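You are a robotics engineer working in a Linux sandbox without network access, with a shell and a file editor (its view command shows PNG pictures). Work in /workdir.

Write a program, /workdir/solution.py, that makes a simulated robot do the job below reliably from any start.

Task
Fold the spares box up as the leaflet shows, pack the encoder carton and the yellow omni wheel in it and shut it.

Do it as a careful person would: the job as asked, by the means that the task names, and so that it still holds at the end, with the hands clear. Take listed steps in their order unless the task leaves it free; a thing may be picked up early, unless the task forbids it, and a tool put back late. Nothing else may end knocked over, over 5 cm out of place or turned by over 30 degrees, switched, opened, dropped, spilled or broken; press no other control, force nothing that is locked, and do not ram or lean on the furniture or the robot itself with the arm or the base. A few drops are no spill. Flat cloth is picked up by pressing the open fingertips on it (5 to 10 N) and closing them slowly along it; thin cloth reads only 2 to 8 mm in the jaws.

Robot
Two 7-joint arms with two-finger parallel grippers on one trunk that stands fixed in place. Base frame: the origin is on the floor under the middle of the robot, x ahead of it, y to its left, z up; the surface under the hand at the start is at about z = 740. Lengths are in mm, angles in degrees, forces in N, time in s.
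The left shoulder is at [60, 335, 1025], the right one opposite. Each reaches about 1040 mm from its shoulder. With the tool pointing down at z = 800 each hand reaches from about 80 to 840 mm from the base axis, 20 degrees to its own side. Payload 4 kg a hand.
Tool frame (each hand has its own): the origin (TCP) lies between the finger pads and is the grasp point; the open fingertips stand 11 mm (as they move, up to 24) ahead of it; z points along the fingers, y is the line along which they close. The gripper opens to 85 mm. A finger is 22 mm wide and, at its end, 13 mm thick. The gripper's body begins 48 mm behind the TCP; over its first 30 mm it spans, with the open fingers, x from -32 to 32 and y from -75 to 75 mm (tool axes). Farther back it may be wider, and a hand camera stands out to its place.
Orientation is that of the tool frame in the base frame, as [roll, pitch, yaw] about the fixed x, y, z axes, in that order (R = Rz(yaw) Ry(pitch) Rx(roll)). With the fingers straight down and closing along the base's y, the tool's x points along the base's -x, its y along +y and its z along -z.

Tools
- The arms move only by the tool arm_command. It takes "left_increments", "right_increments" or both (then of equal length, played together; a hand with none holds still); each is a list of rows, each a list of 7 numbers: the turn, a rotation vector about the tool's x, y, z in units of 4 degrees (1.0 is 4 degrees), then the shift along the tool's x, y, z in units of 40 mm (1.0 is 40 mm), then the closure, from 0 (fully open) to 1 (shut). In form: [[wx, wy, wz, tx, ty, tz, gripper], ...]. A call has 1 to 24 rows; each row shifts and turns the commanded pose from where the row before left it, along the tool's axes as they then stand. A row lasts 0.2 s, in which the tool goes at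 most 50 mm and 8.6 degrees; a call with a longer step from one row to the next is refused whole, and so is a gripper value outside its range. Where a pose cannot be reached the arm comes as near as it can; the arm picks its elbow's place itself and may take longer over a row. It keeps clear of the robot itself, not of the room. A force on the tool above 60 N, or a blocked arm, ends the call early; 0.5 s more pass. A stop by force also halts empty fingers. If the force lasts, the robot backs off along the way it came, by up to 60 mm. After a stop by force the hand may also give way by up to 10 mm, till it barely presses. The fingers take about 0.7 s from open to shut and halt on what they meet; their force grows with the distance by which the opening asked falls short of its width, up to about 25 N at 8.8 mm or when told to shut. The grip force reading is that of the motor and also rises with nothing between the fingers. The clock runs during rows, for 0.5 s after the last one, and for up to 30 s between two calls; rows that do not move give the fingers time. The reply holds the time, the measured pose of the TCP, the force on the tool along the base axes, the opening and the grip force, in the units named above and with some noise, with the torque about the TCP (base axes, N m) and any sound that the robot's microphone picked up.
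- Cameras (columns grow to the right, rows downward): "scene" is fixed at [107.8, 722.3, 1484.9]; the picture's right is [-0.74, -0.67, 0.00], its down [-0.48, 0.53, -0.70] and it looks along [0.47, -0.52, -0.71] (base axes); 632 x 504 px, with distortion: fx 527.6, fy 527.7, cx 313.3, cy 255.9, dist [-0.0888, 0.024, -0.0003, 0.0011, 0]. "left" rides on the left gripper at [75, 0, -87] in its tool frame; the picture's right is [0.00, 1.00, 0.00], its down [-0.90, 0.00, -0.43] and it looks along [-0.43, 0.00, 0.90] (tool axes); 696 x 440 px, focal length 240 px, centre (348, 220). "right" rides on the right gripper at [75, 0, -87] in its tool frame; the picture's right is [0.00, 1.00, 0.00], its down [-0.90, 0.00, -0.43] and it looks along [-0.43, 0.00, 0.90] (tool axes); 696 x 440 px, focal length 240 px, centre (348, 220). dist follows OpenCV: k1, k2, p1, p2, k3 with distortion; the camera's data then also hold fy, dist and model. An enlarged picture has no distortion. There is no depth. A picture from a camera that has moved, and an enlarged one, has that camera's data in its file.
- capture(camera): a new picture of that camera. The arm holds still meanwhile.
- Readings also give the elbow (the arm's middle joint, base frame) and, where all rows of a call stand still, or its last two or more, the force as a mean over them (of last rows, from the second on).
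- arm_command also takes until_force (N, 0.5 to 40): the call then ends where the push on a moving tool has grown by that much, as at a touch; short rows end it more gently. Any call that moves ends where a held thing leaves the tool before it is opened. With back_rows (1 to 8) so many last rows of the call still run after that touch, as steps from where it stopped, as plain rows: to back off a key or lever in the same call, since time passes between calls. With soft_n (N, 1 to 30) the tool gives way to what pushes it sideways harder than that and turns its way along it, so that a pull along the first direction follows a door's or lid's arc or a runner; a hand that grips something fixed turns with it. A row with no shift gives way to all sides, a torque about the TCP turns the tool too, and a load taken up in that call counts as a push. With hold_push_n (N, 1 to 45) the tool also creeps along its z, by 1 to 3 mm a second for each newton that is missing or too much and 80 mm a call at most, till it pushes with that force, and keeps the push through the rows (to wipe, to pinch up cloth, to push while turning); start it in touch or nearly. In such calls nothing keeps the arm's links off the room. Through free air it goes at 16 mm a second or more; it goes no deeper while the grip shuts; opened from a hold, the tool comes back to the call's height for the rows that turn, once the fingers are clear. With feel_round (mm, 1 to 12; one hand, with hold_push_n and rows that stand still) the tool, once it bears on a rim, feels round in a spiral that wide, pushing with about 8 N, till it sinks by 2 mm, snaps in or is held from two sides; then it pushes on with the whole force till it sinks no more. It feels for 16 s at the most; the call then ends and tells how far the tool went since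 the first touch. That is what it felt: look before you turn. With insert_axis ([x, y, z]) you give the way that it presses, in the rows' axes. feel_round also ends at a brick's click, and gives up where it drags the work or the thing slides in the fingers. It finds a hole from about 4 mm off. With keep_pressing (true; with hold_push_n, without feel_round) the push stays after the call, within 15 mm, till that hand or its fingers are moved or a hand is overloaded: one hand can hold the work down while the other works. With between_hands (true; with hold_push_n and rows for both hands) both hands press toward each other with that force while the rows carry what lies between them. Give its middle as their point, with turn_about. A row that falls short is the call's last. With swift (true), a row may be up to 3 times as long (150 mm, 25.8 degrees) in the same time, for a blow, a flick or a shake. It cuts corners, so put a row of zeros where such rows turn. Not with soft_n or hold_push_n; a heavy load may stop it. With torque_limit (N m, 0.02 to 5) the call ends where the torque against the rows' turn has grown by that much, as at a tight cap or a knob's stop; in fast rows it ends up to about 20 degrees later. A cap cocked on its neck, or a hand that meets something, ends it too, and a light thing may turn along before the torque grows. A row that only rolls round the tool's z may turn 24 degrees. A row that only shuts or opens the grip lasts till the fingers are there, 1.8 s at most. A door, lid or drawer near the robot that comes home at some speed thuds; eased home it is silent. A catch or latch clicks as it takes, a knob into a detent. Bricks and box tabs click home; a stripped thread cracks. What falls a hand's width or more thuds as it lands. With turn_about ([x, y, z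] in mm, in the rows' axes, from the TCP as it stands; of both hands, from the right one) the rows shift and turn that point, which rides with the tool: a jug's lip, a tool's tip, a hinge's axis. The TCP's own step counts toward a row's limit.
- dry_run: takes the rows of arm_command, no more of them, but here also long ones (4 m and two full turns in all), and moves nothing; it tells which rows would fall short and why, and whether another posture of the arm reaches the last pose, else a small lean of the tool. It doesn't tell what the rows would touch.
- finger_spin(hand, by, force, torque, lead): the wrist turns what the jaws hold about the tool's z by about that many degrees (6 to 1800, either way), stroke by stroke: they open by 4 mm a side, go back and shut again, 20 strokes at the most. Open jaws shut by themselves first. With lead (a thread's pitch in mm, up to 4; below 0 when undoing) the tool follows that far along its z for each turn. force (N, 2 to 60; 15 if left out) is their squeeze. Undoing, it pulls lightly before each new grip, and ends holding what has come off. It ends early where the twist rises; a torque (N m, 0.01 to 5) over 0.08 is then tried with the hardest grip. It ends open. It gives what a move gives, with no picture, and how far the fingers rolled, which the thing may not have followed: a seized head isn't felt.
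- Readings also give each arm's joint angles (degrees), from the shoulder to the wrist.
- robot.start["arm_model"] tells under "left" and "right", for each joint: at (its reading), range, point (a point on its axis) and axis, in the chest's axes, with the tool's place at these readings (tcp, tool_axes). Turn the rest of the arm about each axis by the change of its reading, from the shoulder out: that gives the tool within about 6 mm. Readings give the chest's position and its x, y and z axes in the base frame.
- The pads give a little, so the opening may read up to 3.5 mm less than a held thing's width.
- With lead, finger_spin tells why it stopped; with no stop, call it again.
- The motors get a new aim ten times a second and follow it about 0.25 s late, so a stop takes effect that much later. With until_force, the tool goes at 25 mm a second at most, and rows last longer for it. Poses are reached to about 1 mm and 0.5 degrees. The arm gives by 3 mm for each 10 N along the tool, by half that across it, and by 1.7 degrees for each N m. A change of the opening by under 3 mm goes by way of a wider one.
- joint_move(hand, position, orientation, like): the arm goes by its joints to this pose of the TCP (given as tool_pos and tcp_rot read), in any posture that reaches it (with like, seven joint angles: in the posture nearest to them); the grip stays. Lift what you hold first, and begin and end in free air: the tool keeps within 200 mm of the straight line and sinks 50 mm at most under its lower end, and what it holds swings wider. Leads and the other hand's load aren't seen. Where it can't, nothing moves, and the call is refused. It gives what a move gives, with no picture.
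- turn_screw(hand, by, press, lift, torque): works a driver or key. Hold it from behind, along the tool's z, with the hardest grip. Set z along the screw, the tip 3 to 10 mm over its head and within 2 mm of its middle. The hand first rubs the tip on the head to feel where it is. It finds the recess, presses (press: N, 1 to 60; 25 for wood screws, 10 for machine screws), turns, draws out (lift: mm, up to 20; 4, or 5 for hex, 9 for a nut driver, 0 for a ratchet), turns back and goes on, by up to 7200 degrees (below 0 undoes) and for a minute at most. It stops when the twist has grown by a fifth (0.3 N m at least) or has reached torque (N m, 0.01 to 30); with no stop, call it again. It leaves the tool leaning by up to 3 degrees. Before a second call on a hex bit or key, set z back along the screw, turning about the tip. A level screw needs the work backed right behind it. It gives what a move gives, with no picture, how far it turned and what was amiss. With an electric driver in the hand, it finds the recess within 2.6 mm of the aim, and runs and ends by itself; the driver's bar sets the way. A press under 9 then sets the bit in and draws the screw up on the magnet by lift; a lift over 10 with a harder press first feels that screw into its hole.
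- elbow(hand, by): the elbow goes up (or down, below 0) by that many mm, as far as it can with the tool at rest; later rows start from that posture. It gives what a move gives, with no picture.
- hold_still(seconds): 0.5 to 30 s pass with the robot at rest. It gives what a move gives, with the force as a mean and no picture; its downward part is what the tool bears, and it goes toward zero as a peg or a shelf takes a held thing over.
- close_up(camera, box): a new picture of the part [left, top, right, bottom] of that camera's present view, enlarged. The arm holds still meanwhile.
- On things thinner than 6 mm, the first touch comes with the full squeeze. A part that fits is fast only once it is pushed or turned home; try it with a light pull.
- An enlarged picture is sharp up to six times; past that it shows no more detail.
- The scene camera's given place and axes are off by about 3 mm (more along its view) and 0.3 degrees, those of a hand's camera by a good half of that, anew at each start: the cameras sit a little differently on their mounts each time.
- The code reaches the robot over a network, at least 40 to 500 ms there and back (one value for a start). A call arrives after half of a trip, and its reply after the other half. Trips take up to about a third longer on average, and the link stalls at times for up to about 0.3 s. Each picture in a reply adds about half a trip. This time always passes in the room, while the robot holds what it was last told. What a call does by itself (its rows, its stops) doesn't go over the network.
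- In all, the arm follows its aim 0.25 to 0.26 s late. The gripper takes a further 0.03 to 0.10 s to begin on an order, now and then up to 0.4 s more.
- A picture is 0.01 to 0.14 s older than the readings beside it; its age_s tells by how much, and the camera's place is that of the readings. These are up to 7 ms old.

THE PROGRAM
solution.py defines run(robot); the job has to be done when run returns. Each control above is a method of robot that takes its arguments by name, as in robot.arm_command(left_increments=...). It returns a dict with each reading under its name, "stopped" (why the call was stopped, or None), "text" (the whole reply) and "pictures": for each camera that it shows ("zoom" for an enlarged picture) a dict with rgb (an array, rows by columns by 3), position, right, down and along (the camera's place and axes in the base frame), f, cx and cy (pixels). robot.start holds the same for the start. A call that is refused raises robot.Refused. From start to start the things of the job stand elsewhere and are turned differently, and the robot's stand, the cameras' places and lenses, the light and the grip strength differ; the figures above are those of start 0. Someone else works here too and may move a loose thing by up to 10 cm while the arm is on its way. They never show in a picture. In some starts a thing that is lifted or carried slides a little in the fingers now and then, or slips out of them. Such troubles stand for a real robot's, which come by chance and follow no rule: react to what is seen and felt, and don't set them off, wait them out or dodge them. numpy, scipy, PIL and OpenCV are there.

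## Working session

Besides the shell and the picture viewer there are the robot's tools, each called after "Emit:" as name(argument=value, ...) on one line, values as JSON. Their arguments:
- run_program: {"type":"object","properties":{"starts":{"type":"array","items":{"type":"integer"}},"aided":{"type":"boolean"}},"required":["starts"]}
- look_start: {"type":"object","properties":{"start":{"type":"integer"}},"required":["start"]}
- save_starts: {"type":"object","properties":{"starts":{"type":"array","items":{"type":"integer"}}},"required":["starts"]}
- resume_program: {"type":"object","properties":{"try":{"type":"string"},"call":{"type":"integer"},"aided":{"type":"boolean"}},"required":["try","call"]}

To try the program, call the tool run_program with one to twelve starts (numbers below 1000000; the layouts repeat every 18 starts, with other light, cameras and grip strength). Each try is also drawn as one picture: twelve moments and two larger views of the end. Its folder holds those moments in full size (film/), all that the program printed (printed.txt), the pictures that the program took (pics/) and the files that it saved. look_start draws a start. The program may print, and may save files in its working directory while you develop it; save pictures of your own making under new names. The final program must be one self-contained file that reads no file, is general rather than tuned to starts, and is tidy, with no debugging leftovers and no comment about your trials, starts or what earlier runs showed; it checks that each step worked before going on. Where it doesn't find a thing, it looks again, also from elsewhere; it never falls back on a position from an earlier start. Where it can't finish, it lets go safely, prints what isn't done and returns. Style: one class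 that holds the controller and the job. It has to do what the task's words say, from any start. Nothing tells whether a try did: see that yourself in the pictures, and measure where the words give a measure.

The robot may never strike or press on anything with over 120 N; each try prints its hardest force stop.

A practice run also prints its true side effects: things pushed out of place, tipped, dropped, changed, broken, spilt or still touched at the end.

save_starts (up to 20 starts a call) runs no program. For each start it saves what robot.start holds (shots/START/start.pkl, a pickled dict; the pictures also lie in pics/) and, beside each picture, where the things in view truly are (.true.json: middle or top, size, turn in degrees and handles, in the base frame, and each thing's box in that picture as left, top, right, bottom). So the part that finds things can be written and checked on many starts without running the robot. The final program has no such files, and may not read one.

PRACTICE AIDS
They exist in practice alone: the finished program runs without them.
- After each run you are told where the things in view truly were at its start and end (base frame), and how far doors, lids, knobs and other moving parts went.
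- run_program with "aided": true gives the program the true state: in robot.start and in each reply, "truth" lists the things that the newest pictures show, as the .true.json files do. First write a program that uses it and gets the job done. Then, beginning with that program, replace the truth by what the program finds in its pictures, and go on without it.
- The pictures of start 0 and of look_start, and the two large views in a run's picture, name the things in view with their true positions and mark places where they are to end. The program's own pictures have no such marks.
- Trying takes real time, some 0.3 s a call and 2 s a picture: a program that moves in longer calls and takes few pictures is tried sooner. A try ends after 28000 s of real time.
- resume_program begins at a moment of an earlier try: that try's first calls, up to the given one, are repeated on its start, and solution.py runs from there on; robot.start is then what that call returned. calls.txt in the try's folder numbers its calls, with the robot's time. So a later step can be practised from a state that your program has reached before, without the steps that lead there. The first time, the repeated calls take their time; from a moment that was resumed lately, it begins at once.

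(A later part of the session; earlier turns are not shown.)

```bash
cd /workdir && wc -l dev/main.py && sed -n 1,420p dev/main.py
```

```text
1252 dev/main.py
"""Folds the spares box, packs the encoder carton and the omni wheel in it and shuts it.

Lengths are in mm, angles in degrees, forces in N. The box frame has its origin on the table under
the middle of the floor panel; v points to the lid, u across it and away from the robot, z up.
"""
import re
from itertools import product

import cv2
import numpy as np
from scipy import ndimage
from scipy.spatial.transform import Rotation

SIDE = {'left': 1, 'right': -1}
STAY = (None, None, None)
OPEN = 85.0
CARD = 3.0
CAMERA_OUT = 75.0
POSE = ['x', 'y', 'heading']
CELL = 5.0
MAP_X, MAP_Y = np.arange(50, 1050, CELL), np.arange(-850, 850, CELL)
CELLS = np.stack(np.meshgrid(MAP_X, MAP_Y, indexing='ij'), axis=-1)

# length, width, and the two heights between which a thing has its full outline
CARTON, WHEEL = 'encoder carton', 'omni wheel'
GOODS = {CARTON: (66, 40, 1, 18), WHEEL: (56, 56, 8, 14)}


def cs(angle):
    return np.array([np.cos(np.radians(angle)), np.sin(np.radians(angle))])


def wrap(angle, period=360):
    return (angle + period / 2) % period - period / 2


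def mirrored(half):
    return half + [(-u, v) for u, v in half[::-1]]


def blank_panels():
    """The flat blank as name: (parent, point on the hinge, azimuth from the hinge outward, outline)."""
    panels = {
        'floor': (None, (0, 0), 0, mirrored([(81.5, -56.5), (81.5, 56.5)])),
        'front': ('floor', (0, -56.5), -90, mirrored([(82.5, -103.5), (82.5, -56.5)])),
        'top': ('front', (0, -103.5), -90, mirrored([(79, -110.4), (82.5, -103.5)])),
        'inner': ('top', (0, -110.4), -90, mirrored([(76, -157.8), (79, -110.4)])),
        'back': ('floor', (0, 56.5), 90, mirrored([(81.5, 56.5), (81.5, 103.5)])),
        'lid': ('back', (0, 103.5), 90, mirrored([(77.5, 103.5), (77.5, 206.5)])),
        'flap': ('lid', (0, 206.5), 90, mirrored([(72, 206.5), (60, 245)])),
    }
    for su in (1, -1):
        side = [(81.5, -53.3), (128.5, -53.3), (128.5, 53.3), (81.5, 53.3)]
        wing = [(77, 110), (83, 111), (93, 117), (101, 125), (116, 152), (116, 184), (77, 198.5)]
        panels['side', su] = ('floor', (su * 81.5, 0), 90 - 90 * su, np.array(side) * (su, 1))
        panels['wing', su] = ('lid', (su * 77, 0), 90 - 90 * su, np.array(wing) * (su, 1))
        for sv, end in ((-1, 113.5), (1, 107)):
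            ear = [(84.5, 53.3), (126.5, 53.3), (126.5, end - 20), (116.5, end), (84.5, end)]
            panels['ear', su, sv] = (('side', su), (0, sv * 53.3), 90 * sv, np.array(ear) * (su, sv))
    return panels


def cut_edges(name):
    """The edges of a panel that are no hinge, as (corner, next corner, outward normal)."""
    outline = np.array(PANELS[name][3], float)
    hinges = [(at, cs(az)) for key, (parent, at, az, _) in PANELS.items() if parent and name in (key, parent)]
    edges = []
    for i, a in enumerate(outline):
        j = (i + 1) % len(outline)
        middle, along = (a + outline[j]) / 2, outline[j] - a
        normal = np.array([along[1], -along[0]]) / np.hypot(*along)
        if all(abs((middle - at) @ out) > 1 for at, out in hinges):
            edges.append((i, j, normal * np.sign(normal @ (middle - outline.mean(0)))))
    return edges


def rim(corners, count):
    """Points spread along a closed outline."""
    ring = np.array(corners + corners[:1], float)
    run = np.r_[0, np.cumsum(np.hypot(*np.diff(ring, axis=0).T))]
    return np.column_stack([np.interp(np.linspace(0, run[-1], count), run, axis) for axis in ring.T])


PANELS = blank_panels()
CUT_EDGES = {name: cut_edges(name) for name in PANELS}
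LOCKED = {'front': 89.4, 'top': 81, 'inner': 98, ('side', 1): 89.7, ('side', -1): 89.7,
          ('ear', 1, -1): 89.6, ('ear', -1, -1): 89.6}
MOUNT = {(hand, k): 2.0 if k < 3 else 0.2 for hand in SIDE for k in range(6)}
# the state of box and cameras, and about how much of each part moves the picture by a pixel
PER_PIXEL = {'x': 0.7, 'y': 0.7, 'heading': 0.3, **dict.fromkeys(PANELS, 1.6),
             **{(hand, k): 0.8 if k < 3 else 0.2 for hand, k in MOUNT}}
BLANK_RIM = rim(mirrored([(76, -159), (80, -114), (118, -114), (128, -90), (128, 88), (116, 108), (116, 184),
                          (76, 202), (60, 245)]), 80)
# what blank and fingers cover during the folding
WORK_RIM = rim(mirrored([(25, -190), (80, -162), (150, -108), (150, 190), (62, 248), (20, 278)]), 80)
WORK_AREA = np.concatenate([WORK_RIM, 0.7 * WORK_RIM[::2], 0.35 * WORK_RIM[::4]])


def fingers_down(azimuth):
    """Tool axes with the fingers straight down and the camera at that azimuth."""
    x, z = np.array([*cs(azimuth), 0]), np.array([0, 0, -1.0])
    return np.column_stack([x, np.cross(z, x), z])


def leaning(lean, azimuth):
    """Tool axes with the hand's body leaning toward `lean` by as many degrees as that vector is long."""
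    return Rotation.from_rotvec([-lean[1], lean[0], 0], degrees=True).as_matrix() @ fingers_down(azimuth)


def lean_and_azimuth(axes, hand):
    """The inverse of leaning(); the azimuth is counted inside the range of that hand's wrist."""
    body = -axes[:, 2]
    lean = body[:2] / max(np.hypot(*body[:2]), 1e-9) * np.degrees(np.arccos(np.clip(body[2], -1, 1)))
    x = Rotation.from_rotvec([lean[1], -lean[0], 0], degrees=True).apply(axes[:, 0])
    middle = -37 * SIDE[hand]
    return np.array([*lean, middle + wrap(np.degrees(np.arctan2(x[1], x[0])) - middle)])


def tip_ahead(width):
    """How far the fingertips stand ahead of the TCP at an opening."""
    return np.sqrt(57.15 ** 2 - (width / 2 - 5.2) ** 2) - 32.2


def placed(points, poses):
    """Points of the flat blank on the table, for poses [..., (x, y, heading)]."""
    poses = np.asarray(poses, float)[..., None, :]
    c, s = cs(poses[..., 2])
    u, v = np.asarray(points, float).T
    return np.stack([poses[..., 0] + u * s + v * c, poses[..., 1] - u * c + v * s], axis=-1)


def moved(pose, other):
    """How far the blank's rim moves from one pose to another."""
    return np.abs(placed(BLANK_RIM, pose) - placed(BLANK_RIM, other)).max()


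def lookup(field, points):
    """The values of a table map at points [..., (x, y)]."""
    index = np.rint((np.asarray(points) - CELLS[0, 0]) / CELL).astype(int)
    return field[index[..., 0].clip(0, len(MAP_X) - 1), index[..., 1].clip(0, len(MAP_Y) - 1)]


def footprint(points):
    """The map cells inside the convex hull of some points."""
    mask = np.zeros(CELLS.shape[:2], np.uint8)
    index = np.rint((np.reshape(points, (-1, 2)) - CELLS[0, 0]) / CELL).astype(np.int32)
    return cv2.fillConvexPoly(mask, cv2.convexHull(index[:, ::-1].copy()), 1) > 0


def clearance(taken):
    """Each map cell's distance from the taken cells; below zero inside them."""
    return CELL * (ndimage.distance_transform_edt(~taken) - ndimage.distance_transform_edt(taken))


class Trouble(Exception):
    """A step did not go as planned."""


class BoxPacker:
    def __init__(self, robot):
        self.robot = robot
        self.readings = dict(robot.start)
        self.aim = {}
        for hand in SIDE:
            self.take_aim(hand, OPEN)
        self.table = 740.0
        self.table_colour = {}
        self.goods = {}
        self.carrying = False
        self.flip = 1
        self.front_hand = self.lid_hand = None
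        self.bent = []
        self.held = None
        self.clicks = 0
        self.clear_z = 110
        self.on_top = self.room = None
        self.state = dict.fromkeys(PER_PIXEL, 0.0)

    # ------------------------------------------------------------------ arms

    def call(self, tool, **arguments):
        reply = getattr(self.robot, tool)(**arguments)
        self.readings.update(reply)
        self.clicks += reply['text'].count('click')
        return reply

    def measured(self, hand):
        axes = Rotation.from_euler('xyz', self.readings[hand + '_tcp_rot'], degrees=True).as_matrix()
        return np.array(self.readings[hand + '_tool_pos'], float), axes

    def take_aim(self, hand, width=None):
        self.aim[hand] = (*self.measured(hand), self.aim[hand][2] if width is None else width)

    def correct_aim(self, hand):
        """In free air, part of what the hand misses its aim by is a lasting offset."""
        position, axes, width = self.aim[hand]
        missed = self.measured(hand)[0] - position
        if np.linalg.norm(self.readings[hand + '_wrist_force']) < 1.5 and np.linalg.norm(missed) < 4:
            self.aim[hand] = (position + 0.4 * missed, axes, width)

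    def spread(self, hand, way, step):
        """Fills a way of (position, axes, opening) with poses one row apart; None keeps what was."""
        position, axes, width = self.aim[hand]
        turn = lean_and_azimuth(axes, hand)
        path = []
        for goal, goal_axes, goal_width in way:
            goal = position if goal is None else goal
            goal_turn = turn if goal_axes is None else lean_and_azimuth(goal_axes, hand)
            width = width if goal_width is None else goal_width
            rows = max(1, np.linalg.norm(goal - position) / step, np.linalg.norm(goal_turn - turn) / 7.6)
            for t in np.linspace(0, 1, int(np.ceil(rows - 1e-6)) + 1)[1:]:
                between = turn + t * (goal_turn - turn)
                path.append((position + t * (goal - position), leaning(between[:2], between[2]), width))
            position, turn = goal, goal_turn
        return path

    def rows(self, hand, path):
        position, axes, _ = self.aim[hand]
        rows = []
        for goal, goal_axes, width in path:
            turn = Rotation.from_matrix(axes.T @ goal_axes).as_rotvec(degrees=True)
            rows.append([float(x) for x in (*turn / 4, *axes.T @ (goal - position) / 40,
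                                            np.clip(1 - width / OPEN, 0, 1))])
            position, axes = goal, goal_axes
        return rows

    def move_both(self, ways, step=40, restarts=4, **options):
        """Takes each hand along its way, at most `step` mm a row, and returns the last reply."""
        paths = {hand: self.spread(hand, way, step) for hand, way in ways.items()}
        count = max(map(len, paths.values()))
        paths = {hand: path + path[-1:] * (count - len(path)) for hand, path in paths.items()}
        for first in range(0, count, 24):
            parts = {hand: path[first:first + 24] for hand, path in paths.items()}
            rows = {hand + '_increments': self.rows(hand, part) for hand, part in parts.items()}
            reply = self.call('arm_command', **rows, **options)
            self.aim.update({hand: part[-1] for hand, part in parts.items()})
            why = reply['stopped'] or ('out of reach' if 'out of reach' in reply['text'] else None)
            if why is None:
                for hand in paths:
                    self.correct_aim(hand)
                continue
            self.after_stop(paths)
            # half-open fingers that leave the card can read as a lost grip, and a pinning hand can be jolted
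            lost = 'left the tool' in why
            elsewhere = any(f'({hand} hand)' in why for hand in SIDE if hand not in paths)
            if restarts and (elsewhere or lost and not self.carrying):
                row = re.search(r'in row (\d+)', reply['text'])
                done = first + (int(row.group(1)) if row else 1)
                return self.move_both({hand: path[done:] or path[-1:] for hand, path in paths.items()},
                                      step, restarts - 1, **options)
            if 'until_force' in options and reply['stopped'] and not lost:
                break
            raise Trouble(why)
        return reply

    def after_stop(self, moving):
        """A stop leaves both hands aiming where they are, so one that pins the box has to press anew."""
        aims = dict(self.aim)
        for hand in SIDE:
            self.take_aim(hand)
        if self.held and self.held[0] not in moving:
            self.move(self.held[0], [aims[self.held[0]], STAY], 8)

    def move(self, hand, way, step=40, **options):
        return self.move_both({hand: way}, step, **options)

    def upright(self, x, y, z, azimuth, width=OPEN):
        """The pose with the fingers straight down and their tips z over the table at (x, y)."""
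        return np.array([x, y, self.table + z + tip_ahead(width)]), fingers_down(azimuth), width

    def raised(self, hand, z):
        """The hand's pose, lifted so that its TCP is at least z over the table."""
        position, axes, width = self.aim[hand]
        return np.array([*position[:2], max(position[2], self.table + z)]), axes, width

    def rise(self, hand, z=None):
        z = z or self.clear_z
        if self.aim[hand][0][2] < self.table + z - 2:
            self.move(hand, [self.raised(hand, z)])
            self.take_aim(hand)

    def stand_aside(self, hand):
        self.rise(hand, 190)
        self.move(hand, [self.upright(420, SIDE[hand] * 470, 230, SIDE[hand] * 90)])

    def press(self, hand, pose_at, z, push):
        """Sets the fingers down on a face z over the table and presses with about that force."""
        self.move(hand, [pose_at(z + 87), pose_at(z + 7)])
        depth = push / 2.4
        for _ in range(4):
            self.move(hand, [pose_at(z - depth), STAY, STAY], 8)
            missing = push - self.readings[hand + '_mean force'][2]
            if missing < 0.15 * push:
                return
            depth += missing / 2.2
        raise Trouble('the fingers found nothing to press on')

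    # ------------------------------------------------------------- box frame

    def box_frame(self, state=None):
        state = state or self.state
        c, s = cs(state['heading'])
        axes = np.array([[self.flip * s, c, 0], [-self.flip * c, s, 0], [0, 0, 1]])
        return np.array([state['x'], state['y'], self.table]), axes

    def box_pose(self):
        return np.array([self.state[key] for key in POSE])

    def in_box(self, xy):
        origin, axes = self.box_frame()
        return axes[:2, :2].T @ (xy - origin[:2])

    def pose(self, tip, camera, lean=(0, 0), width=0, pad=None, x=0):
        """The hand's pose with a point of its fingertips at `tip`, all in the box frame.

        camera: the azimuth at which the hand camera stands out; lean: where the hand's body leans;
        pad: the azimuth of the finger whose inner edge is meant (else the middle between the fingers);
        x: the point's place across the finger, toward the camera.
        """
        origin, axes = self.box_frame()
        flat = axes[:2, :2]
        outward = flat @ cs(camera)
        tool = leaning(flat @ lean, np.degrees(np.arctan2(outward[1], outward[0])))
        y = 0 if pad is None else np.sign(tool[:2, 1] @ flat @ cs(pad)) * width / 2
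        return origin + axes @ tip - tool @ (x, y, tip_ahead(width)), tool, width

    def pad_tip(self, hand, pad):
        """Where the inner edge of the fingertip at azimuth `pad` is, in the box frame."""
        origin, axes = self.box_frame()
        position, tool = self.measured(hand)
        width = self.readings[hand + '_width']
        y = np.sign(tool[:2, 1] @ axes[:2, :2] @ cs(pad)) * width / 2
        return axes.T @ (position + tool @ (0, y, tip_ahead(width)) - origin)

    def force(self, hand):
        return self.box_frame()[1].T @ self.readings[hand + '_mean force']

    # ---------------------------------------------------------------- seeing

    def shoot(self, hand):
        """A picture of the hand's camera, with its colours as log ratios to the table's."""
        view = dict(self.call('capture', camera=hand)['pictures'][hand], hand=hand)
        level = np.log(cv2.GaussianBlur(view['rgb'].astype(np.float32), (0, 0), 0.7) + 2)
        colour = np.dstack([level[..., 0] - level[..., 2], level[..., 0] - level[..., 1], level[..., 0]])
        if hand not in self.table_colour:
            middle = (abs(CELLS[..., 0] - 460) < 150) & (abs(CELLS[..., 1]) < 550)
            seen = self.on_table(view, colour, np.nan)[middle]
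            seen = seen[seen[:, 2] > np.nanpercentile(seen[:, 2], 90) - 0.4]
            self.table_colour[hand] = np.median(seen[seen[:, 0] < np.percentile(seen[:, 0], 10) + 0.15], axis=0)
        view['colour'] = colour - self.table_colour[hand]
        warm, red, light = view['colour'].transpose(2, 0, 1)
        view['brown'] = np.clip((warm - 0.1) / 0.3, 0, 1)
        view[CARTON] = (red < -0.22) & (light > -2.2)
        view[WHEEL] = (warm > 0.78) & (red < 0.3 * warm) & (light > -1.0)
        foreign = (light < -1.25 + 0.5 * (view['brown'] < 0.5) * (light < -0.95)) | view[CARTON] | (warm > 0.85)
        view['usable'] = (~ndimage.binary_dilation(foreign, iterations=2)).astype(np.float32)
        return view

    def camera(self, view, state=None):
        """The camera's place and axes, corrected for how it sits on its mount."""
        error = np.array([(state or self.state)[view['hand'], k] for k in range(6)])
        axes = np.column_stack([view['right'], view['down'], view['along']])
        return view['position'] + axes @ error[:3], axes @ Rotation.from_rotvec(error[3:], degrees=True).as_matrix()

    def project(self, view, points):
        position, axes = self.camera(view)
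        local = (points - position) @ axes
        return local[..., :2] / np.maximum(local[..., 2:], 1) * view['f'] + (view['cx'] - 0.5, view['cy'] - 0.5)

    def back_project(self, view, pixels, z):
        position, axes = self.camera(view)
        rays = np.c_[(pixels + 0.5 - (view['cx'], view['cy'])) / view['f'], np.ones(len(pixels))] @ axes.T
        return position[:2] + rays[:, :2] * (self.table + z - position[2]) / np.minimum(rays[:, 2:], -1e-3)

    def on_table(self, view, image, outside=0):
        """An image of that view, laid onto the table map."""
        pixels = self.project(view, np.dstack([CELLS, np.full(CELLS.shape[:2], self.table)])).astype(np.float32)
        return cv2.remap(image.astype(np.float32), pixels, None, cv2.INTER_NEAREST, borderValue=[outside] * 3)

    def faces(self, state, eye, axes):
        """The box's faces that look toward a camera, as (corners, normal, is brown) in its axes."""
        origin, box = self.box_frame(state)
        frames = {None: (axes.T @ box, axes.T @ (origin + (0, 0, CARD / 2) - eye))}
        for name, (parent, hinge, azimuth, outline) in PANELS.items():
            out, hinge = np.array([*cs(azimuth), 0]), np.array([*hinge, 0])
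            fold = cv2.Rodrigues(np.array([out[1], -out[0], 0]) * np.radians(state[name]))[0]
            turn, shift = frames[parent]
            turn, shift = frames[name] = turn @ fold, shift + turn @ (hinge - fold @ hinge)
            middle, normal = outline @ turn[:, :2].T + shift, turn[:, 2]
            inside = normal @ middle[0] < 0
            near = normal * CARD / 2 * (1 if inside else -1)
            yield middle + near, normal, inside
            for i, j, outward in CUT_EDGES[name]:
                outward = turn[:, :2] @ outward
                if outward @ middle[i] < 0:
                    yield middle[[i, j, j, i]] + np.outer([1, 1, -1, -1], near), outward, True

    def render(self, view, state, window, scale):
        """Where the view would show the card's brown, in a window (left, top, right, bottom)."""
        size = np.rint(np.subtract(window[2:], window[:2]) * scale).astype(int)
        brown, nearness = np.zeros((2, size[1], size[0]), np.float32)
        f, centre = view['f'] * scale, (np.array([view['cx'], view['cy']]) - window[:2]) * scale - 0.5
        xs, ys = (((np.arange(n) - c) / f).astype(np.float32) for n, c in zip(size, centre))
        for corners, normal, is_brown in self.faces(state, *self.camera(view, state)):
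            depth = corners[:, 2]
            if depth.min() < 10:
                continue
            pixels = corners[:, :2] / depth[:, None] * f + centre
            low = np.clip(pixels.min(0), 0, size).astype(int)
            high = np.clip(pixels.max(0) + 2, 0, size).astype(int)
            if (high <= low).any():
                continue
            cut = np.s_[low[1]:high[1], low[0]:high[0]]
            mask = np.zeros(brown[cut].shape, np.uint8)
            cv2.fillConvexPoly(mask, np.rint((pixels - low) * 16).astype(np.int32), 1, cv2.LINE_8, 4)
            a, b, c = (normal / (normal @ corners[0] or 1e-6)).tolist()
            near = np.clip(a * xs[cut[1]] + (b * ys[cut[0], None] + c), 1 / depth.max(), 1 / depth.min())
            front = (mask > 0) & (near > nearness[cut])
            np.copyto(nearness[cut], near, 'unsafe', front)
            brown[cut][front] = is_brown
```

```bash
cd /workdir && sed -n 420,840p dev/main.py
```

```text
            brown[cut][front] = is_brown
        return brown

    def comparer(self, view, coarse):
        """A function that gives the differences between a state's look and the view, `coarse` px apart."""
        height, width = view['brown'].shape
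        origin, axes = self.box_frame()
        reach = 150 + 12 * coarse
        corners = np.array(list(product((-reach, reach), (-reach - 20, reach + 110), (0, 60)))) @ axes.T + origin
        pixels = self.project(view, corners)
        low = np.clip(pixels.min(0), 0, (width - 40, height - 40)).astype(int)
        high = np.clip(pixels.max(0), low + 40, (width, height)).astype(int)
        size = tuple(np.rint((high - low) / coarse).astype(int))

        def shrunk(image):
            return cv2.resize(image, size, interpolation=cv2.INTER_AREA)

        cut = np.s_[low[1]:high[1], low[0]:high[0]]
        seen, usable = shrunk(view['brown'][cut]), shrunk(view['usable'][cut]) ** 2

        def differences(state):
            drawn = shrunk(self.render(view, state, (*low, *high), min(2, 3 / coarse)))
            return cv2.GaussianBlur((drawn - seen) * usable, (0, 0), 0.8).ravel()

        return differences

    def fit(self, views, doubts, levels=(6, 3, 3, 1.5, 1.5)):
        """Fits the parts of the state named in `doubts` (name: how far off it may be) to the views."""
        names, doubt = list(doubts), np.array(list(doubts.values()), float)
        before = np.array([self.state[name] for name in names])
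        unit = np.array([PER_PIXEL[name] for name in names])
        for coarse in levels:
            now = np.array([self.state[name] for name in names])
            normal, pull = np.diag(1 / doubt ** 2), (before - now) / doubt ** 2
            for view in views:
                differences = self.comparer(view, coarse)
                slopes = np.array([(differences({**self.state, name: value + step})
                                    - differences({**self.state, name: value - step})) / (2 * step)
                                   for name, value, step in zip(names, now, unit * coarse * 0.6)])
                normal += slopes @ slopes.T * coarse ** 2
                pull -= slopes @ differences(self.state) * coarse ** 2
            change = np.linalg.solve(normal, pull)
            self.state.update(zip(names, now + np.clip(change, -4 * unit * coarse, 4 * unit * coarse)))

    def choose(self, views, options, coarse=4):
        """Takes over the option (some values of the state) that looks most like the views."""
        comparers = [self.comparer(view, coarse) for view in views]
        self.state.update(min(options, key=lambda option: sum(
            np.abs(differences({**self.state, **option})).sum() for differences in comparers)))

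    def mismatch(self, view):
        """The share of the box's expected brown that the view does not show."""
        drawn = self.render(view, self.state, (0, 0, *view['brown'].shape[::-1]), 1) * view['usable']
        return (drawn * (1 - view['brown'])).sum() / (drawn.sum() + 1)

    def find_blank(self, views):
        """Finds the flat blank anywhere in the views."""
        brown = np.max([self.on_table(view, view['brown'] * view['usable']) for view in views], axis=0) > 0.5
        labels, count = ndimage.label(ndimage.binary_opening(brown, iterations=3))
        sizes = np.bincount(labels.ravel())[1:]
        if count == 0 or sizes.max() * CELL ** 2 < 30000:
            return False
        middle = CELLS[labels == 1 + sizes.argmax()].mean(0)
        self.state.update(x=middle[0], y=middle[1])
        self.choose(views, [dict(zip(POSE, (*middle - 35 * cs(heading), heading)))
                            for heading in range(0, 360, 10)], 16)
        self.fit(views, dict(x=100, y=100, heading=30), (16, 12, 8, 6, 3, 3))
        return min(self.mismatch(view) for view in views) < 0.1

    def find_good(self, view, name, z=0):
        """(x, y, azimuth of its length, width) of a thing that the view shows z over the table, or None."""
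        length, width, low, high = GOODS[name]
        mask = view[name]
        gap = int(np.clip(2000 / (view['position'][2] - self.table - z), 2, 14))
        labels, count = ndimage.label(cv2.dilate(mask.astype(np.uint8), np.ones((gap, gap), np.uint8)))
        found, most = None, 12
        for label in range(1, count + 1):
            pixels = np.argwhere(mask & (labels == label))[:, ::-1].astype(np.int32)
            if len(pixels) <= most:
                continue
            hull = cv2.convexHull(pixels)[:, 0]
            outlines = [self.back_project(view, hull, z + height).astype(np.float32) for height in (low, high)]
            area, common = cv2.intersectConvexConvex(*outlines)
            if 0.3 < area / (length * width) < 1.7:
                (x, y), sides, angle = cv2.minAreaRect(common)
                if max(sides) < 1.4 * length and lookup(self.on_top, (x, y)) > -30:
                    found, most = np.array([x, y, angle + 90 * (sides[0] < sides[1]), min(sides)]), len(pixels)
        return found

    def bare_table(self, view):
        """The map cells that the view shows as bare table."""
        colour = cv2.GaussianBlur(view['colour'], (0, 0), 1.0)
        slope = np.hypot(*np.gradient(colour[..., 2]))
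        plain = (slope < 0.016) & (np.abs(colour[..., :2]).max(2) < 0.06) & (colour[..., 2] > -0.9)
        labels = self.on_table(view, ndimage.label(ndimage.binary_opening(plain, iterations=2))[0]).astype(int)
        votes = np.bincount(labels[(abs(CELLS[..., 0] - 450) < 110) & (abs(CELLS[..., 1]) < 400)])
        return (labels > 0) & np.isin(labels, np.flatnonzero(votes > 150))

    def map_table(self, views):
        """Maps the table top and what stands on it, apart from the blank and the two goods."""
        bare = np.any([self.bare_table(view) for view in views], axis=0)
        top = footprint(CELLS[bare])
        self.on_top = clearance(~top)
        for name in GOODS:
            finds = [(self.find_good(view, name), view['position'][:2]) for view in views]
            finds = [(np.linalg.norm(found[:2] - eye), tuple(found)) for found, eye in finds if found is not None]
            if finds:
                self.goods[name] = np.array(min(finds)[1])
                bare |= np.linalg.norm(CELLS - self.goods[name][:2], axis=-1) < 48
        bare |= clearance(footprint(placed(BLANK_RIM, self.box_pose()))) < 10
        overhang = (self.on_top < 12) & (CELLS[..., 0] < 400)
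        self.room = clearance(ndimage.binary_opening(~bare & ~overhang, iterations=2))

    def survey(self):
        """Looks over the whole table with both hand cameras and returns the pictures."""
        self.move_both({hand: [self.raised(hand, 345)] for hand in SIDE})
        views = []
        for y in (400, 150):
            self.move_both({hand: [self.upright(450, k * y, 330, k * 90)] for hand, k in SIDE.items()})
            views += [self.shoot(hand) for hand in SIDE]
        return views

    def look(self, hand, u, v, panels=(), z=40, poses=()):
        """Takes the hand's camera over (u, v) and measures the box; `panels` may stand at any angle."""
        origin, axes = self.box_frame()
        azimuth = lean_and_azimuth(self.aim[hand][1], hand)[2]
        x, y = (origin + axes @ (u, v, 0))[:2] - CAMERA_OUT * cs(azimuth)
        self.move(hand, [self.raised(hand, self.clear_z), self.upright(x, y, self.clear_z + z, azimuth)])
        if np.linalg.norm(self.measured(hand)[0] - self.aim[hand][0]) > 2:
            self.take_aim(hand)
        view = self.shoot(hand)
        self.measure(view, panels, poses)
        return view

    def measure(self, view, panels=(), poses=()):
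        self.bent += [name for name in (*panels, *(poses[0] if poses else ())) if name not in self.bent]
        for lost in (False, True):
            if lost:
                x, y, heading = self.box_pose()
                shifts = range(-120, 121, 20)
                self.choose([view], [dict(x=x + dx, y=y + dy, heading=heading + turn)
                                     for dx, dy, turn in product(shifts, shifts, (-20, 0, 20))], 16)
                self.fit([view], dict(x=40, y=40, heading=20), (16, 12, 8))
            self.fit([view], dict(x=10, y=10, heading=4), (8, 5))
            self.choose([view], [{}, *poses])
            for name in 2 * list(panels):
                angles = range(-50 if name[0] == 'ear' else 0, 121, 10)
                self.choose([view], [{}] + [{name: angle} for angle in angles])
            self.fit([view], dict(x=10, y=10, heading=4) | dict.fromkeys(self.bent, 6), (4, 3, 1.5, 1.5))
            if self.mismatch(view) < 0.25:
                return
        raise Trouble('the box is not to be seen')

    def calibrate(self):
        """Learns how the cameras sit on the hands, from the flat blank seen from several sides."""
        views = []
        for turned in (0, 1):
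            self.move_both({hand: [self.raised(hand, 190), self.pose(
                (CAMERA_OUT * (turned - 1), 40 + self.outward(hand) * 125, 180),
                turned * 90 * self.outward(hand), width=OPEN)] for hand in SIDE})
            views += [self.shoot(hand) for hand in SIDE]
        self.fit(views, dict(x=20, y=20, heading=5), (8, 4))
        self.fit(views, dict(x=20, y=20, heading=5) | MOUNT, (3, 1.5, 1.5))

    # ------------------------------------------------ making room for the work

    def reach(self, hand, points):
        """How far inside its reach the hand is, upright over points [..., (x, y)] of the table."""
        distance = np.linalg.norm(points - np.array([60, 335 * SIDE[hand]]), axis=-1)
        return np.minimum(distance - 240, 728 - distance)

    def goods_gaps(self, points):
        """For each good, the gap between it and the nearest of the points [..., n, (x, y)]."""
        return np.array([np.linalg.norm(points - good[:2], axis=-1).min(-1) - 38 for good in self.goods.values()])

    def spot_cost(self, poses):
        """How ill places of the blank suit the folding, which needs a hand at each of its ends."""
        area = placed(WORK_AREA, poses)
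        tight = np.maximum(12 - lookup(self.room, area).min(-1), 0) + np.maximum(-lookup(self.on_top, area).min(-1), 0)
        return (((poses[..., 0] - 470) / 25) ** 2 + (poses[..., 1] / 45) ** 2
                + (wrap(poses[..., 2] - 90, 180) / 5) ** 2 + tight + 3 * (self.goods_gaps(area) < 10).sum(0))

    def route(self, goal):
        """The best way for the blank to a goal, by one pose between, as (cost, poses)."""
        start = self.box_pose()
        goal = np.array([*goal[:2], start[2] + wrap(goal[2] - start[2])])
        shifts = range(-150, 151, 30)
        vias = np.array([(*(start + goal)[:2] / 2 + (dx, dy), start[2] + share * (goal[2] - start[2]))
                         for dx, dy, share in product(shifts, shifts, (0, 0.25, 0.5, 0.75, 1))])[:, None]
        t = np.linspace(0, 1, 13)[:, None]
        ways = np.concatenate([start + t * (vias - start), vias + t[1:] * (goal - vias)], axis=1)
        rims = placed(BLANK_RIM, ways)
        sweep = np.linalg.norm(np.diff(rims, axis=1), axis=-1).max(-1)
        tight = (np.maximum(30 - lookup(self.room, rims).min(-1), 0)
                 + np.maximum(90 - lookup(self.on_top, ways[..., :2]), 0))
        cost = (sweep * (1 + (tight[:, 1:] / 12) ** 2)).sum(1) / 120 + 3 * (self.goods_gaps(rims).min(-1) < 15).sum(0)
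        return cost.min(), ways[cost.argmin()]

    def plan(self):
        """The way of the blank to a good place for folding; only its present pose if it lies well."""
        options = []
        for heading in (90, -90):
            goals = np.array(list(product(range(410, 541, 10), range(-160, 161, 10),
                                          range(heading - 10, heading + 11, 5))), float)
            costs = self.spot_cost(goals)
            cost, way = self.route(goals[costs.argmin()])
            options.append((cost + costs.min(), way))
        options.append((self.spot_cost(self.box_pose()) - 1, self.box_pose()[None]))
        return min(options, key=lambda option: option[0])[1]

    def clear_way(self, way):
        """Sets a good aside if the blank or the fingers would meet it; tells whether it moved one."""
        swept = np.any([footprint(points) for points in (*placed(BLANK_RIM, way), placed(WORK_RIM, way[-1]))], axis=0)
        gap = clearance(swept)
        for name, good in self.goods.items():
            if lookup(gap, good[:2]) > 42:
                continue
            hand = 'left' if good[1] > way[-1, 1] else 'right'
            others = [np.linalg.norm(CELLS - other[:2], axis=-1) - 40 for other in self.goods.values()
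                      if other is not good]
            space = np.min([gap - 10, self.room, self.on_top - 15, self.reach(hand, CELLS) + 30, *others], axis=0)
            cost = np.linalg.norm(CELLS - good[:2], axis=-1) + 20 * np.maximum(75 - space, 0)
            self.set_aside(name, hand, CELLS[np.unravel_index(cost.argmin(), cost.shape)])
            return True
        return False

    def drag(self, way):
        """Slides the blank along the first stretch of a way, with open fingers on one of its sides."""
        way = way[:max(2, np.argmin([*(abs(way[:, 2] - way[0, 2]) <= 32), False]))]
        options = []
        for hand, su, camera in product(SIDE, (1, -1), (90, -90)):
            spots = placed([(105 * su, 0)], way)[:, 0]
            azimuths = way[:, 2] + camera * su + 0.15 * (way[:, 2] - way[0, 2])
            azimuths += wrap(azimuths[0] + 20 * SIDE[hand]) - 20 * SIDE[hand] - azimuths[0]
            merit = min(self.reach(hand, spots).min(), 3 * (lookup(self.on_top, spots).min() - 45),
                        5 * (145 - abs(azimuths + 20 * SIDE[hand]).max()), 150)
            options.append((merit - 100 * (camera < 0) + 0.1 * SIDE[hand] * spots[:, 1].mean(), hand, spots, azimuths))
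        _, hand, spots, azimuths = max(options, key=lambda option: option[0])
        self.stand_aside(self.other(hand))
        before = self.box_pose()
        self.move(hand, [self.raised(hand, 150), self.upright(*spots[0], 140, azimuths[0])])
        self.find_flat(hand)
        if moved(before, self.box_pose()) > 15:
            return
        self.press(hand, lambda z: self.upright(*spots[0], z, azimuths[0]), CARD, 12)
        z = self.aim[hand][0][2] - self.table - tip_ahead(OPEN)
        self.move(hand, [self.upright(*spot, z, azimuth) for spot, azimuth in zip(spots, azimuths)] + [STAY], 20)
        self.state.update(zip(POSE, way[-1]))
        self.rise(hand, 190)
        self.find_flat(hand)

    def find_flat(self, hand):
        """Measures the flat blank from where the hand is, else from above the whole table."""
        view = self.shoot(hand)
        self.fit([view], dict(x=30, y=30, heading=10), (12, 8, 5, 3))
        if self.mismatch(view) > 0.1 and not self.find_blank(self.survey()):
            raise Trouble('the flat blank is not to be seen')

    def lay_out(self):
        """Finds everything and brings the blank to where both hands can work on it."""
        self.move_both({hand: [self.raised(hand, 345)] for hand in SIDE})
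        for hand in sorted(SIDE, key=lambda hand: -abs(self.aim[hand][0][1])):
            position, axes, _ = self.upright(450, 400 * SIDE[hand], 330, 90 * SIDE[hand])
            self.call('joint_move', hand=hand, position=position.tolist(), like=[-9, 12, 0, 87, 0, 81, -81],
                      orientation=Rotation.from_matrix(axes).as_euler('xyz', degrees=True).tolist())
            self.take_aim(hand)
        views = self.survey()
        if not self.find_blank(views):
            raise Trouble('the flat blank is not to be seen')
        self.map_table(views)
        for _ in range(14):
            way = self.plan()
            if self.clear_way(way):
                continue
            if moved(way[0], way[-1]) < 8:
                break
            self.drag(way)
        if abs(wrap(self.state['heading'] - 90, 180)) > 20:
            raise Trouble('the blank does not follow the fingers')
        self.flip = 1 if cs(self.state['heading'])[1] > 0 else -1
        self.front_hand, self.lid_hand = ('right', 'left')[::self.flip]
        self.calibrate()

    # --------------------------------------------------------------- folding

    @staticmethod
    def other(hand):
        return 'left' if hand == 'right' else 'right'

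    def outward(self, hand):
        """The sign of v on that hand's side."""
        return 1 if hand == self.lid_hand else -1

    def let_go(self, z=None):
        if self.held:
            self.rise(self.held[0], z)
        self.held = None

    def hold(self, hand, u, v, push=30, lean=28, narrow=False):
        """Pins the box to the table at (u, v), the hand leaning away from the other one."""
        if self.held == (hand, u, v):
            return
        self.let_go()
        k, other = self.outward(hand), self.other(hand)
        if k * (v - self.in_box(self.aim[other][0][:2])[1]) < 70:
            self.move(other, [self.raised(other, self.clear_z),
                              self.pose((0, v - k * 120, self.clear_z + 20), -k * 90, width=OPEN)])
        self.held = (hand, u, v)
        fingers = dict(camera=0) if narrow else dict(camera=k * 90, width=44, x=11)
        self.press(hand, lambda z: self.pose((u, v, z + 4 * narrow), lean=(0, k * lean), **fingers), CARD, push)

    def hold_tray(self):
        """Pins the floor with shut fingers that reach in between the back ears."""
        self.hold(self.lid_hand, 0, 34, push=35, lean=42, narrow=True)

    def repeat(self, step, *arguments, tries=3):
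        """Does a step till it tells that it worked; after trouble the hands draw back first."""
        why = 'it does not stay as it should'
        for attempt in range(tries):
            try:
                if step(attempt, *arguments):
                    return
            except Trouble as trouble:
                why = trouble
                self.draw_back()
        raise Trouble(why)

    def draw_back(self):
        self.held = None
        for hand in SIDE:
            self.take_aim(hand)
            self.move(hand, [self.raised(hand, self.aim[hand][0][2] - self.table + 20)], 8)
            self.rise(hand)

    def beside(self, hinge, azimuth, camera):
        """Gives poses with the outer finger's pad so far from a hinge toward `azimuth`, and so high."""
        def at(out, z, width=45, lean=12):
            return self.pose((*hinge + out * cs(azimuth), z), camera, lean * cs(azimuth), width, azimuth)
        return at

    def break_crease(self, hand, name, hinge, length, camera, lift, back, rest=12):
        """Lifts a flat panel by its edge once, so that it rests high enough for a finger to get under it."""
        azimuth = PANELS[name][2]
        at = self.beside(np.array(hinge), azimuth, camera)
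        bite = [(length + out, -3.5) for out in (9, 7, 2, -3, -8, -13, -15, -15)]
        self.move(hand, [at(length + 9, z, OPEN, 4.5) for z in (90, 6)])
        self.move(hand, [at(*point, OPEN, 4.5) for point in bite + lift] + [STAY] * 2)
        if self.force(hand)[:2] @ cs(azimuth) < 2:
            return False
        self.move(hand, [at(*point, OPEN, 4.5) for point in (*back, (length + 3, 15), (length + 10, 12))] + [STAY])
        self.state[name] = rest
        self.measure(self.shoot(hand))
        self.move(hand, [at(length + 8, 3)])
        return True

    def fold_panel(self, hand, name, hinge, length, camera, top, dwell):
        """Folds a panel about a hinge that lies on the table, as far as `top`, and lets it spring back."""
        azimuth = PANELS[name][2]
        at = self.beside(np.array(hinge), azimuth, camera)

        def on_arc(angle, width=30):
            out, z = (length - 9) * cs(angle) + (1.5 * cs(angle)[1] - 2.5 * (angle > 90), CARD / 2)
            return at(out, z, width)

        lift = [cs(angle) * (length - 15, length - 7.5) for angle in (2, 6, 11, 17, 24, 32, 40)]
        back = [length * cs(34) - (10, 0), length * cs(25) - (2, 0)]
        if self.state[name] > 7:
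            self.move(hand, [at(length + 8, 90), at(length + 8, 3)])
        elif not self.break_crease(hand, name, hinge, length, camera, lift, back):
            return
        self.move(hand, [at(length, 2), at(length - 6, 2)] + [on_arc(angle, 45) for angle in (6, 14, 24, 36)])
        self.move(hand, [on_arc(angle) for angle in np.linspace(50, top, (top - 36) // 14)] + [STAY] * dwell, 12)
        self.move(hand, [on_arc(angle) for angle in np.arange(top - 16, top / 2 - 25, -17)]
                  + [at(25 if top > 150 else 45, 70, 30)], 15)
        self.state[name] = 0.55 * top

    def fold_side(self, attempt, su):
        name = ('side', su)
        self.hold(self.lid_hand, -15 * su, 26)
        self.fold_panel(self.front_hand, name, (81.5 * su, -35), 47, -90, 156 + 6 * (self.state[name] > 45), 30)
        ears = [('ear', su, -1), ('ear', su, 1)]
        self.state.update(dict.fromkeys(ears, -20))
        self.look(self.front_hand, 0, -125, [name, *ears])
        return self.state[name] > 72

    def overhang(self, lean, against, height):
        """How far shut fingers that lean so reach beyond their tip against a direction, up to a height."""
        up = np.linspace(0, 46, 24)
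        across, thick = np.where(up < 38, 11, 19.5), np.interp(up, (0, 7, 46), (6.5, 13, 37))
        hull = np.concatenate([np.column_stack([i * across, k * thick, -up]) for i, k in product((1, -1), (1, -1))])
        hull = hull @ leaning(lean, 0).T
        return -(hull[hull[:, 2] < height, :2] @ against).min()

    def fold_ear(self, attempt, su, sv):
        name = ('ear', su, sv)
        hand = self.lid_hand if sv > 0 else self.front_hand
        self.hold(self.other(hand), 0, -100 if sv > 0 else 48, push=15)

        def on_arc(angle, off=0, z=None):
            along, outside = cs(angle)[::-1] * (-su, sv), cs(angle) * (su, sv)
            lean = (su * np.interp(angle, (0, 50, 120), (4, 8, -8)), sv * np.interp(angle, (0, 60), (12, 25)))
            low = np.interp(angle, (0, 40, 90, 150), (9, 11, 14, 11))
            gap = CARD / 2 + self.overhang(lean, outside, 46 - low) + off
            return self.pose((*(82 * su, 53.3 * sv) + 40 * along + gap * outside, z or low), 0, lean)

        top = 158 + 3 * attempt
        self.move(hand, [on_arc(0, 42, 85), on_arc(0, 42)])
        self.move(hand, [on_arc(angle) for angle in (*range(0, 91, 15), *np.linspace(105, top, 4))] + [STAY] * 8, 20)
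        # the fingers rise on the way back, or their knuckles would catch the ear's edge and drag it along
        self.move(hand, [on_arc(angle, z=z) for angle, z in ((130, 14), (110, 19), (95, 25), (82, 31), (72, 38), (70, 85))], 25)
        self.state[name] = 80
        self.look(hand, 20 + 55 * su, 135 * sv, [name])
        return self.state[name] > (75 if sv < 0 else 55)

    def square_sides(self, attempt):
        """Pushes both sides upright, so that the front ears lie low enough for the front wall."""
        hand = self.front_hand
        self.hold_tray()
        for su in (1, -1):
            way = [(120, 80), (120, 28), (100, 28), (94, 28), (90, 28), (90, 28), (90, 28), (96, 28), (110, 30),
                   (110, 90)]
```

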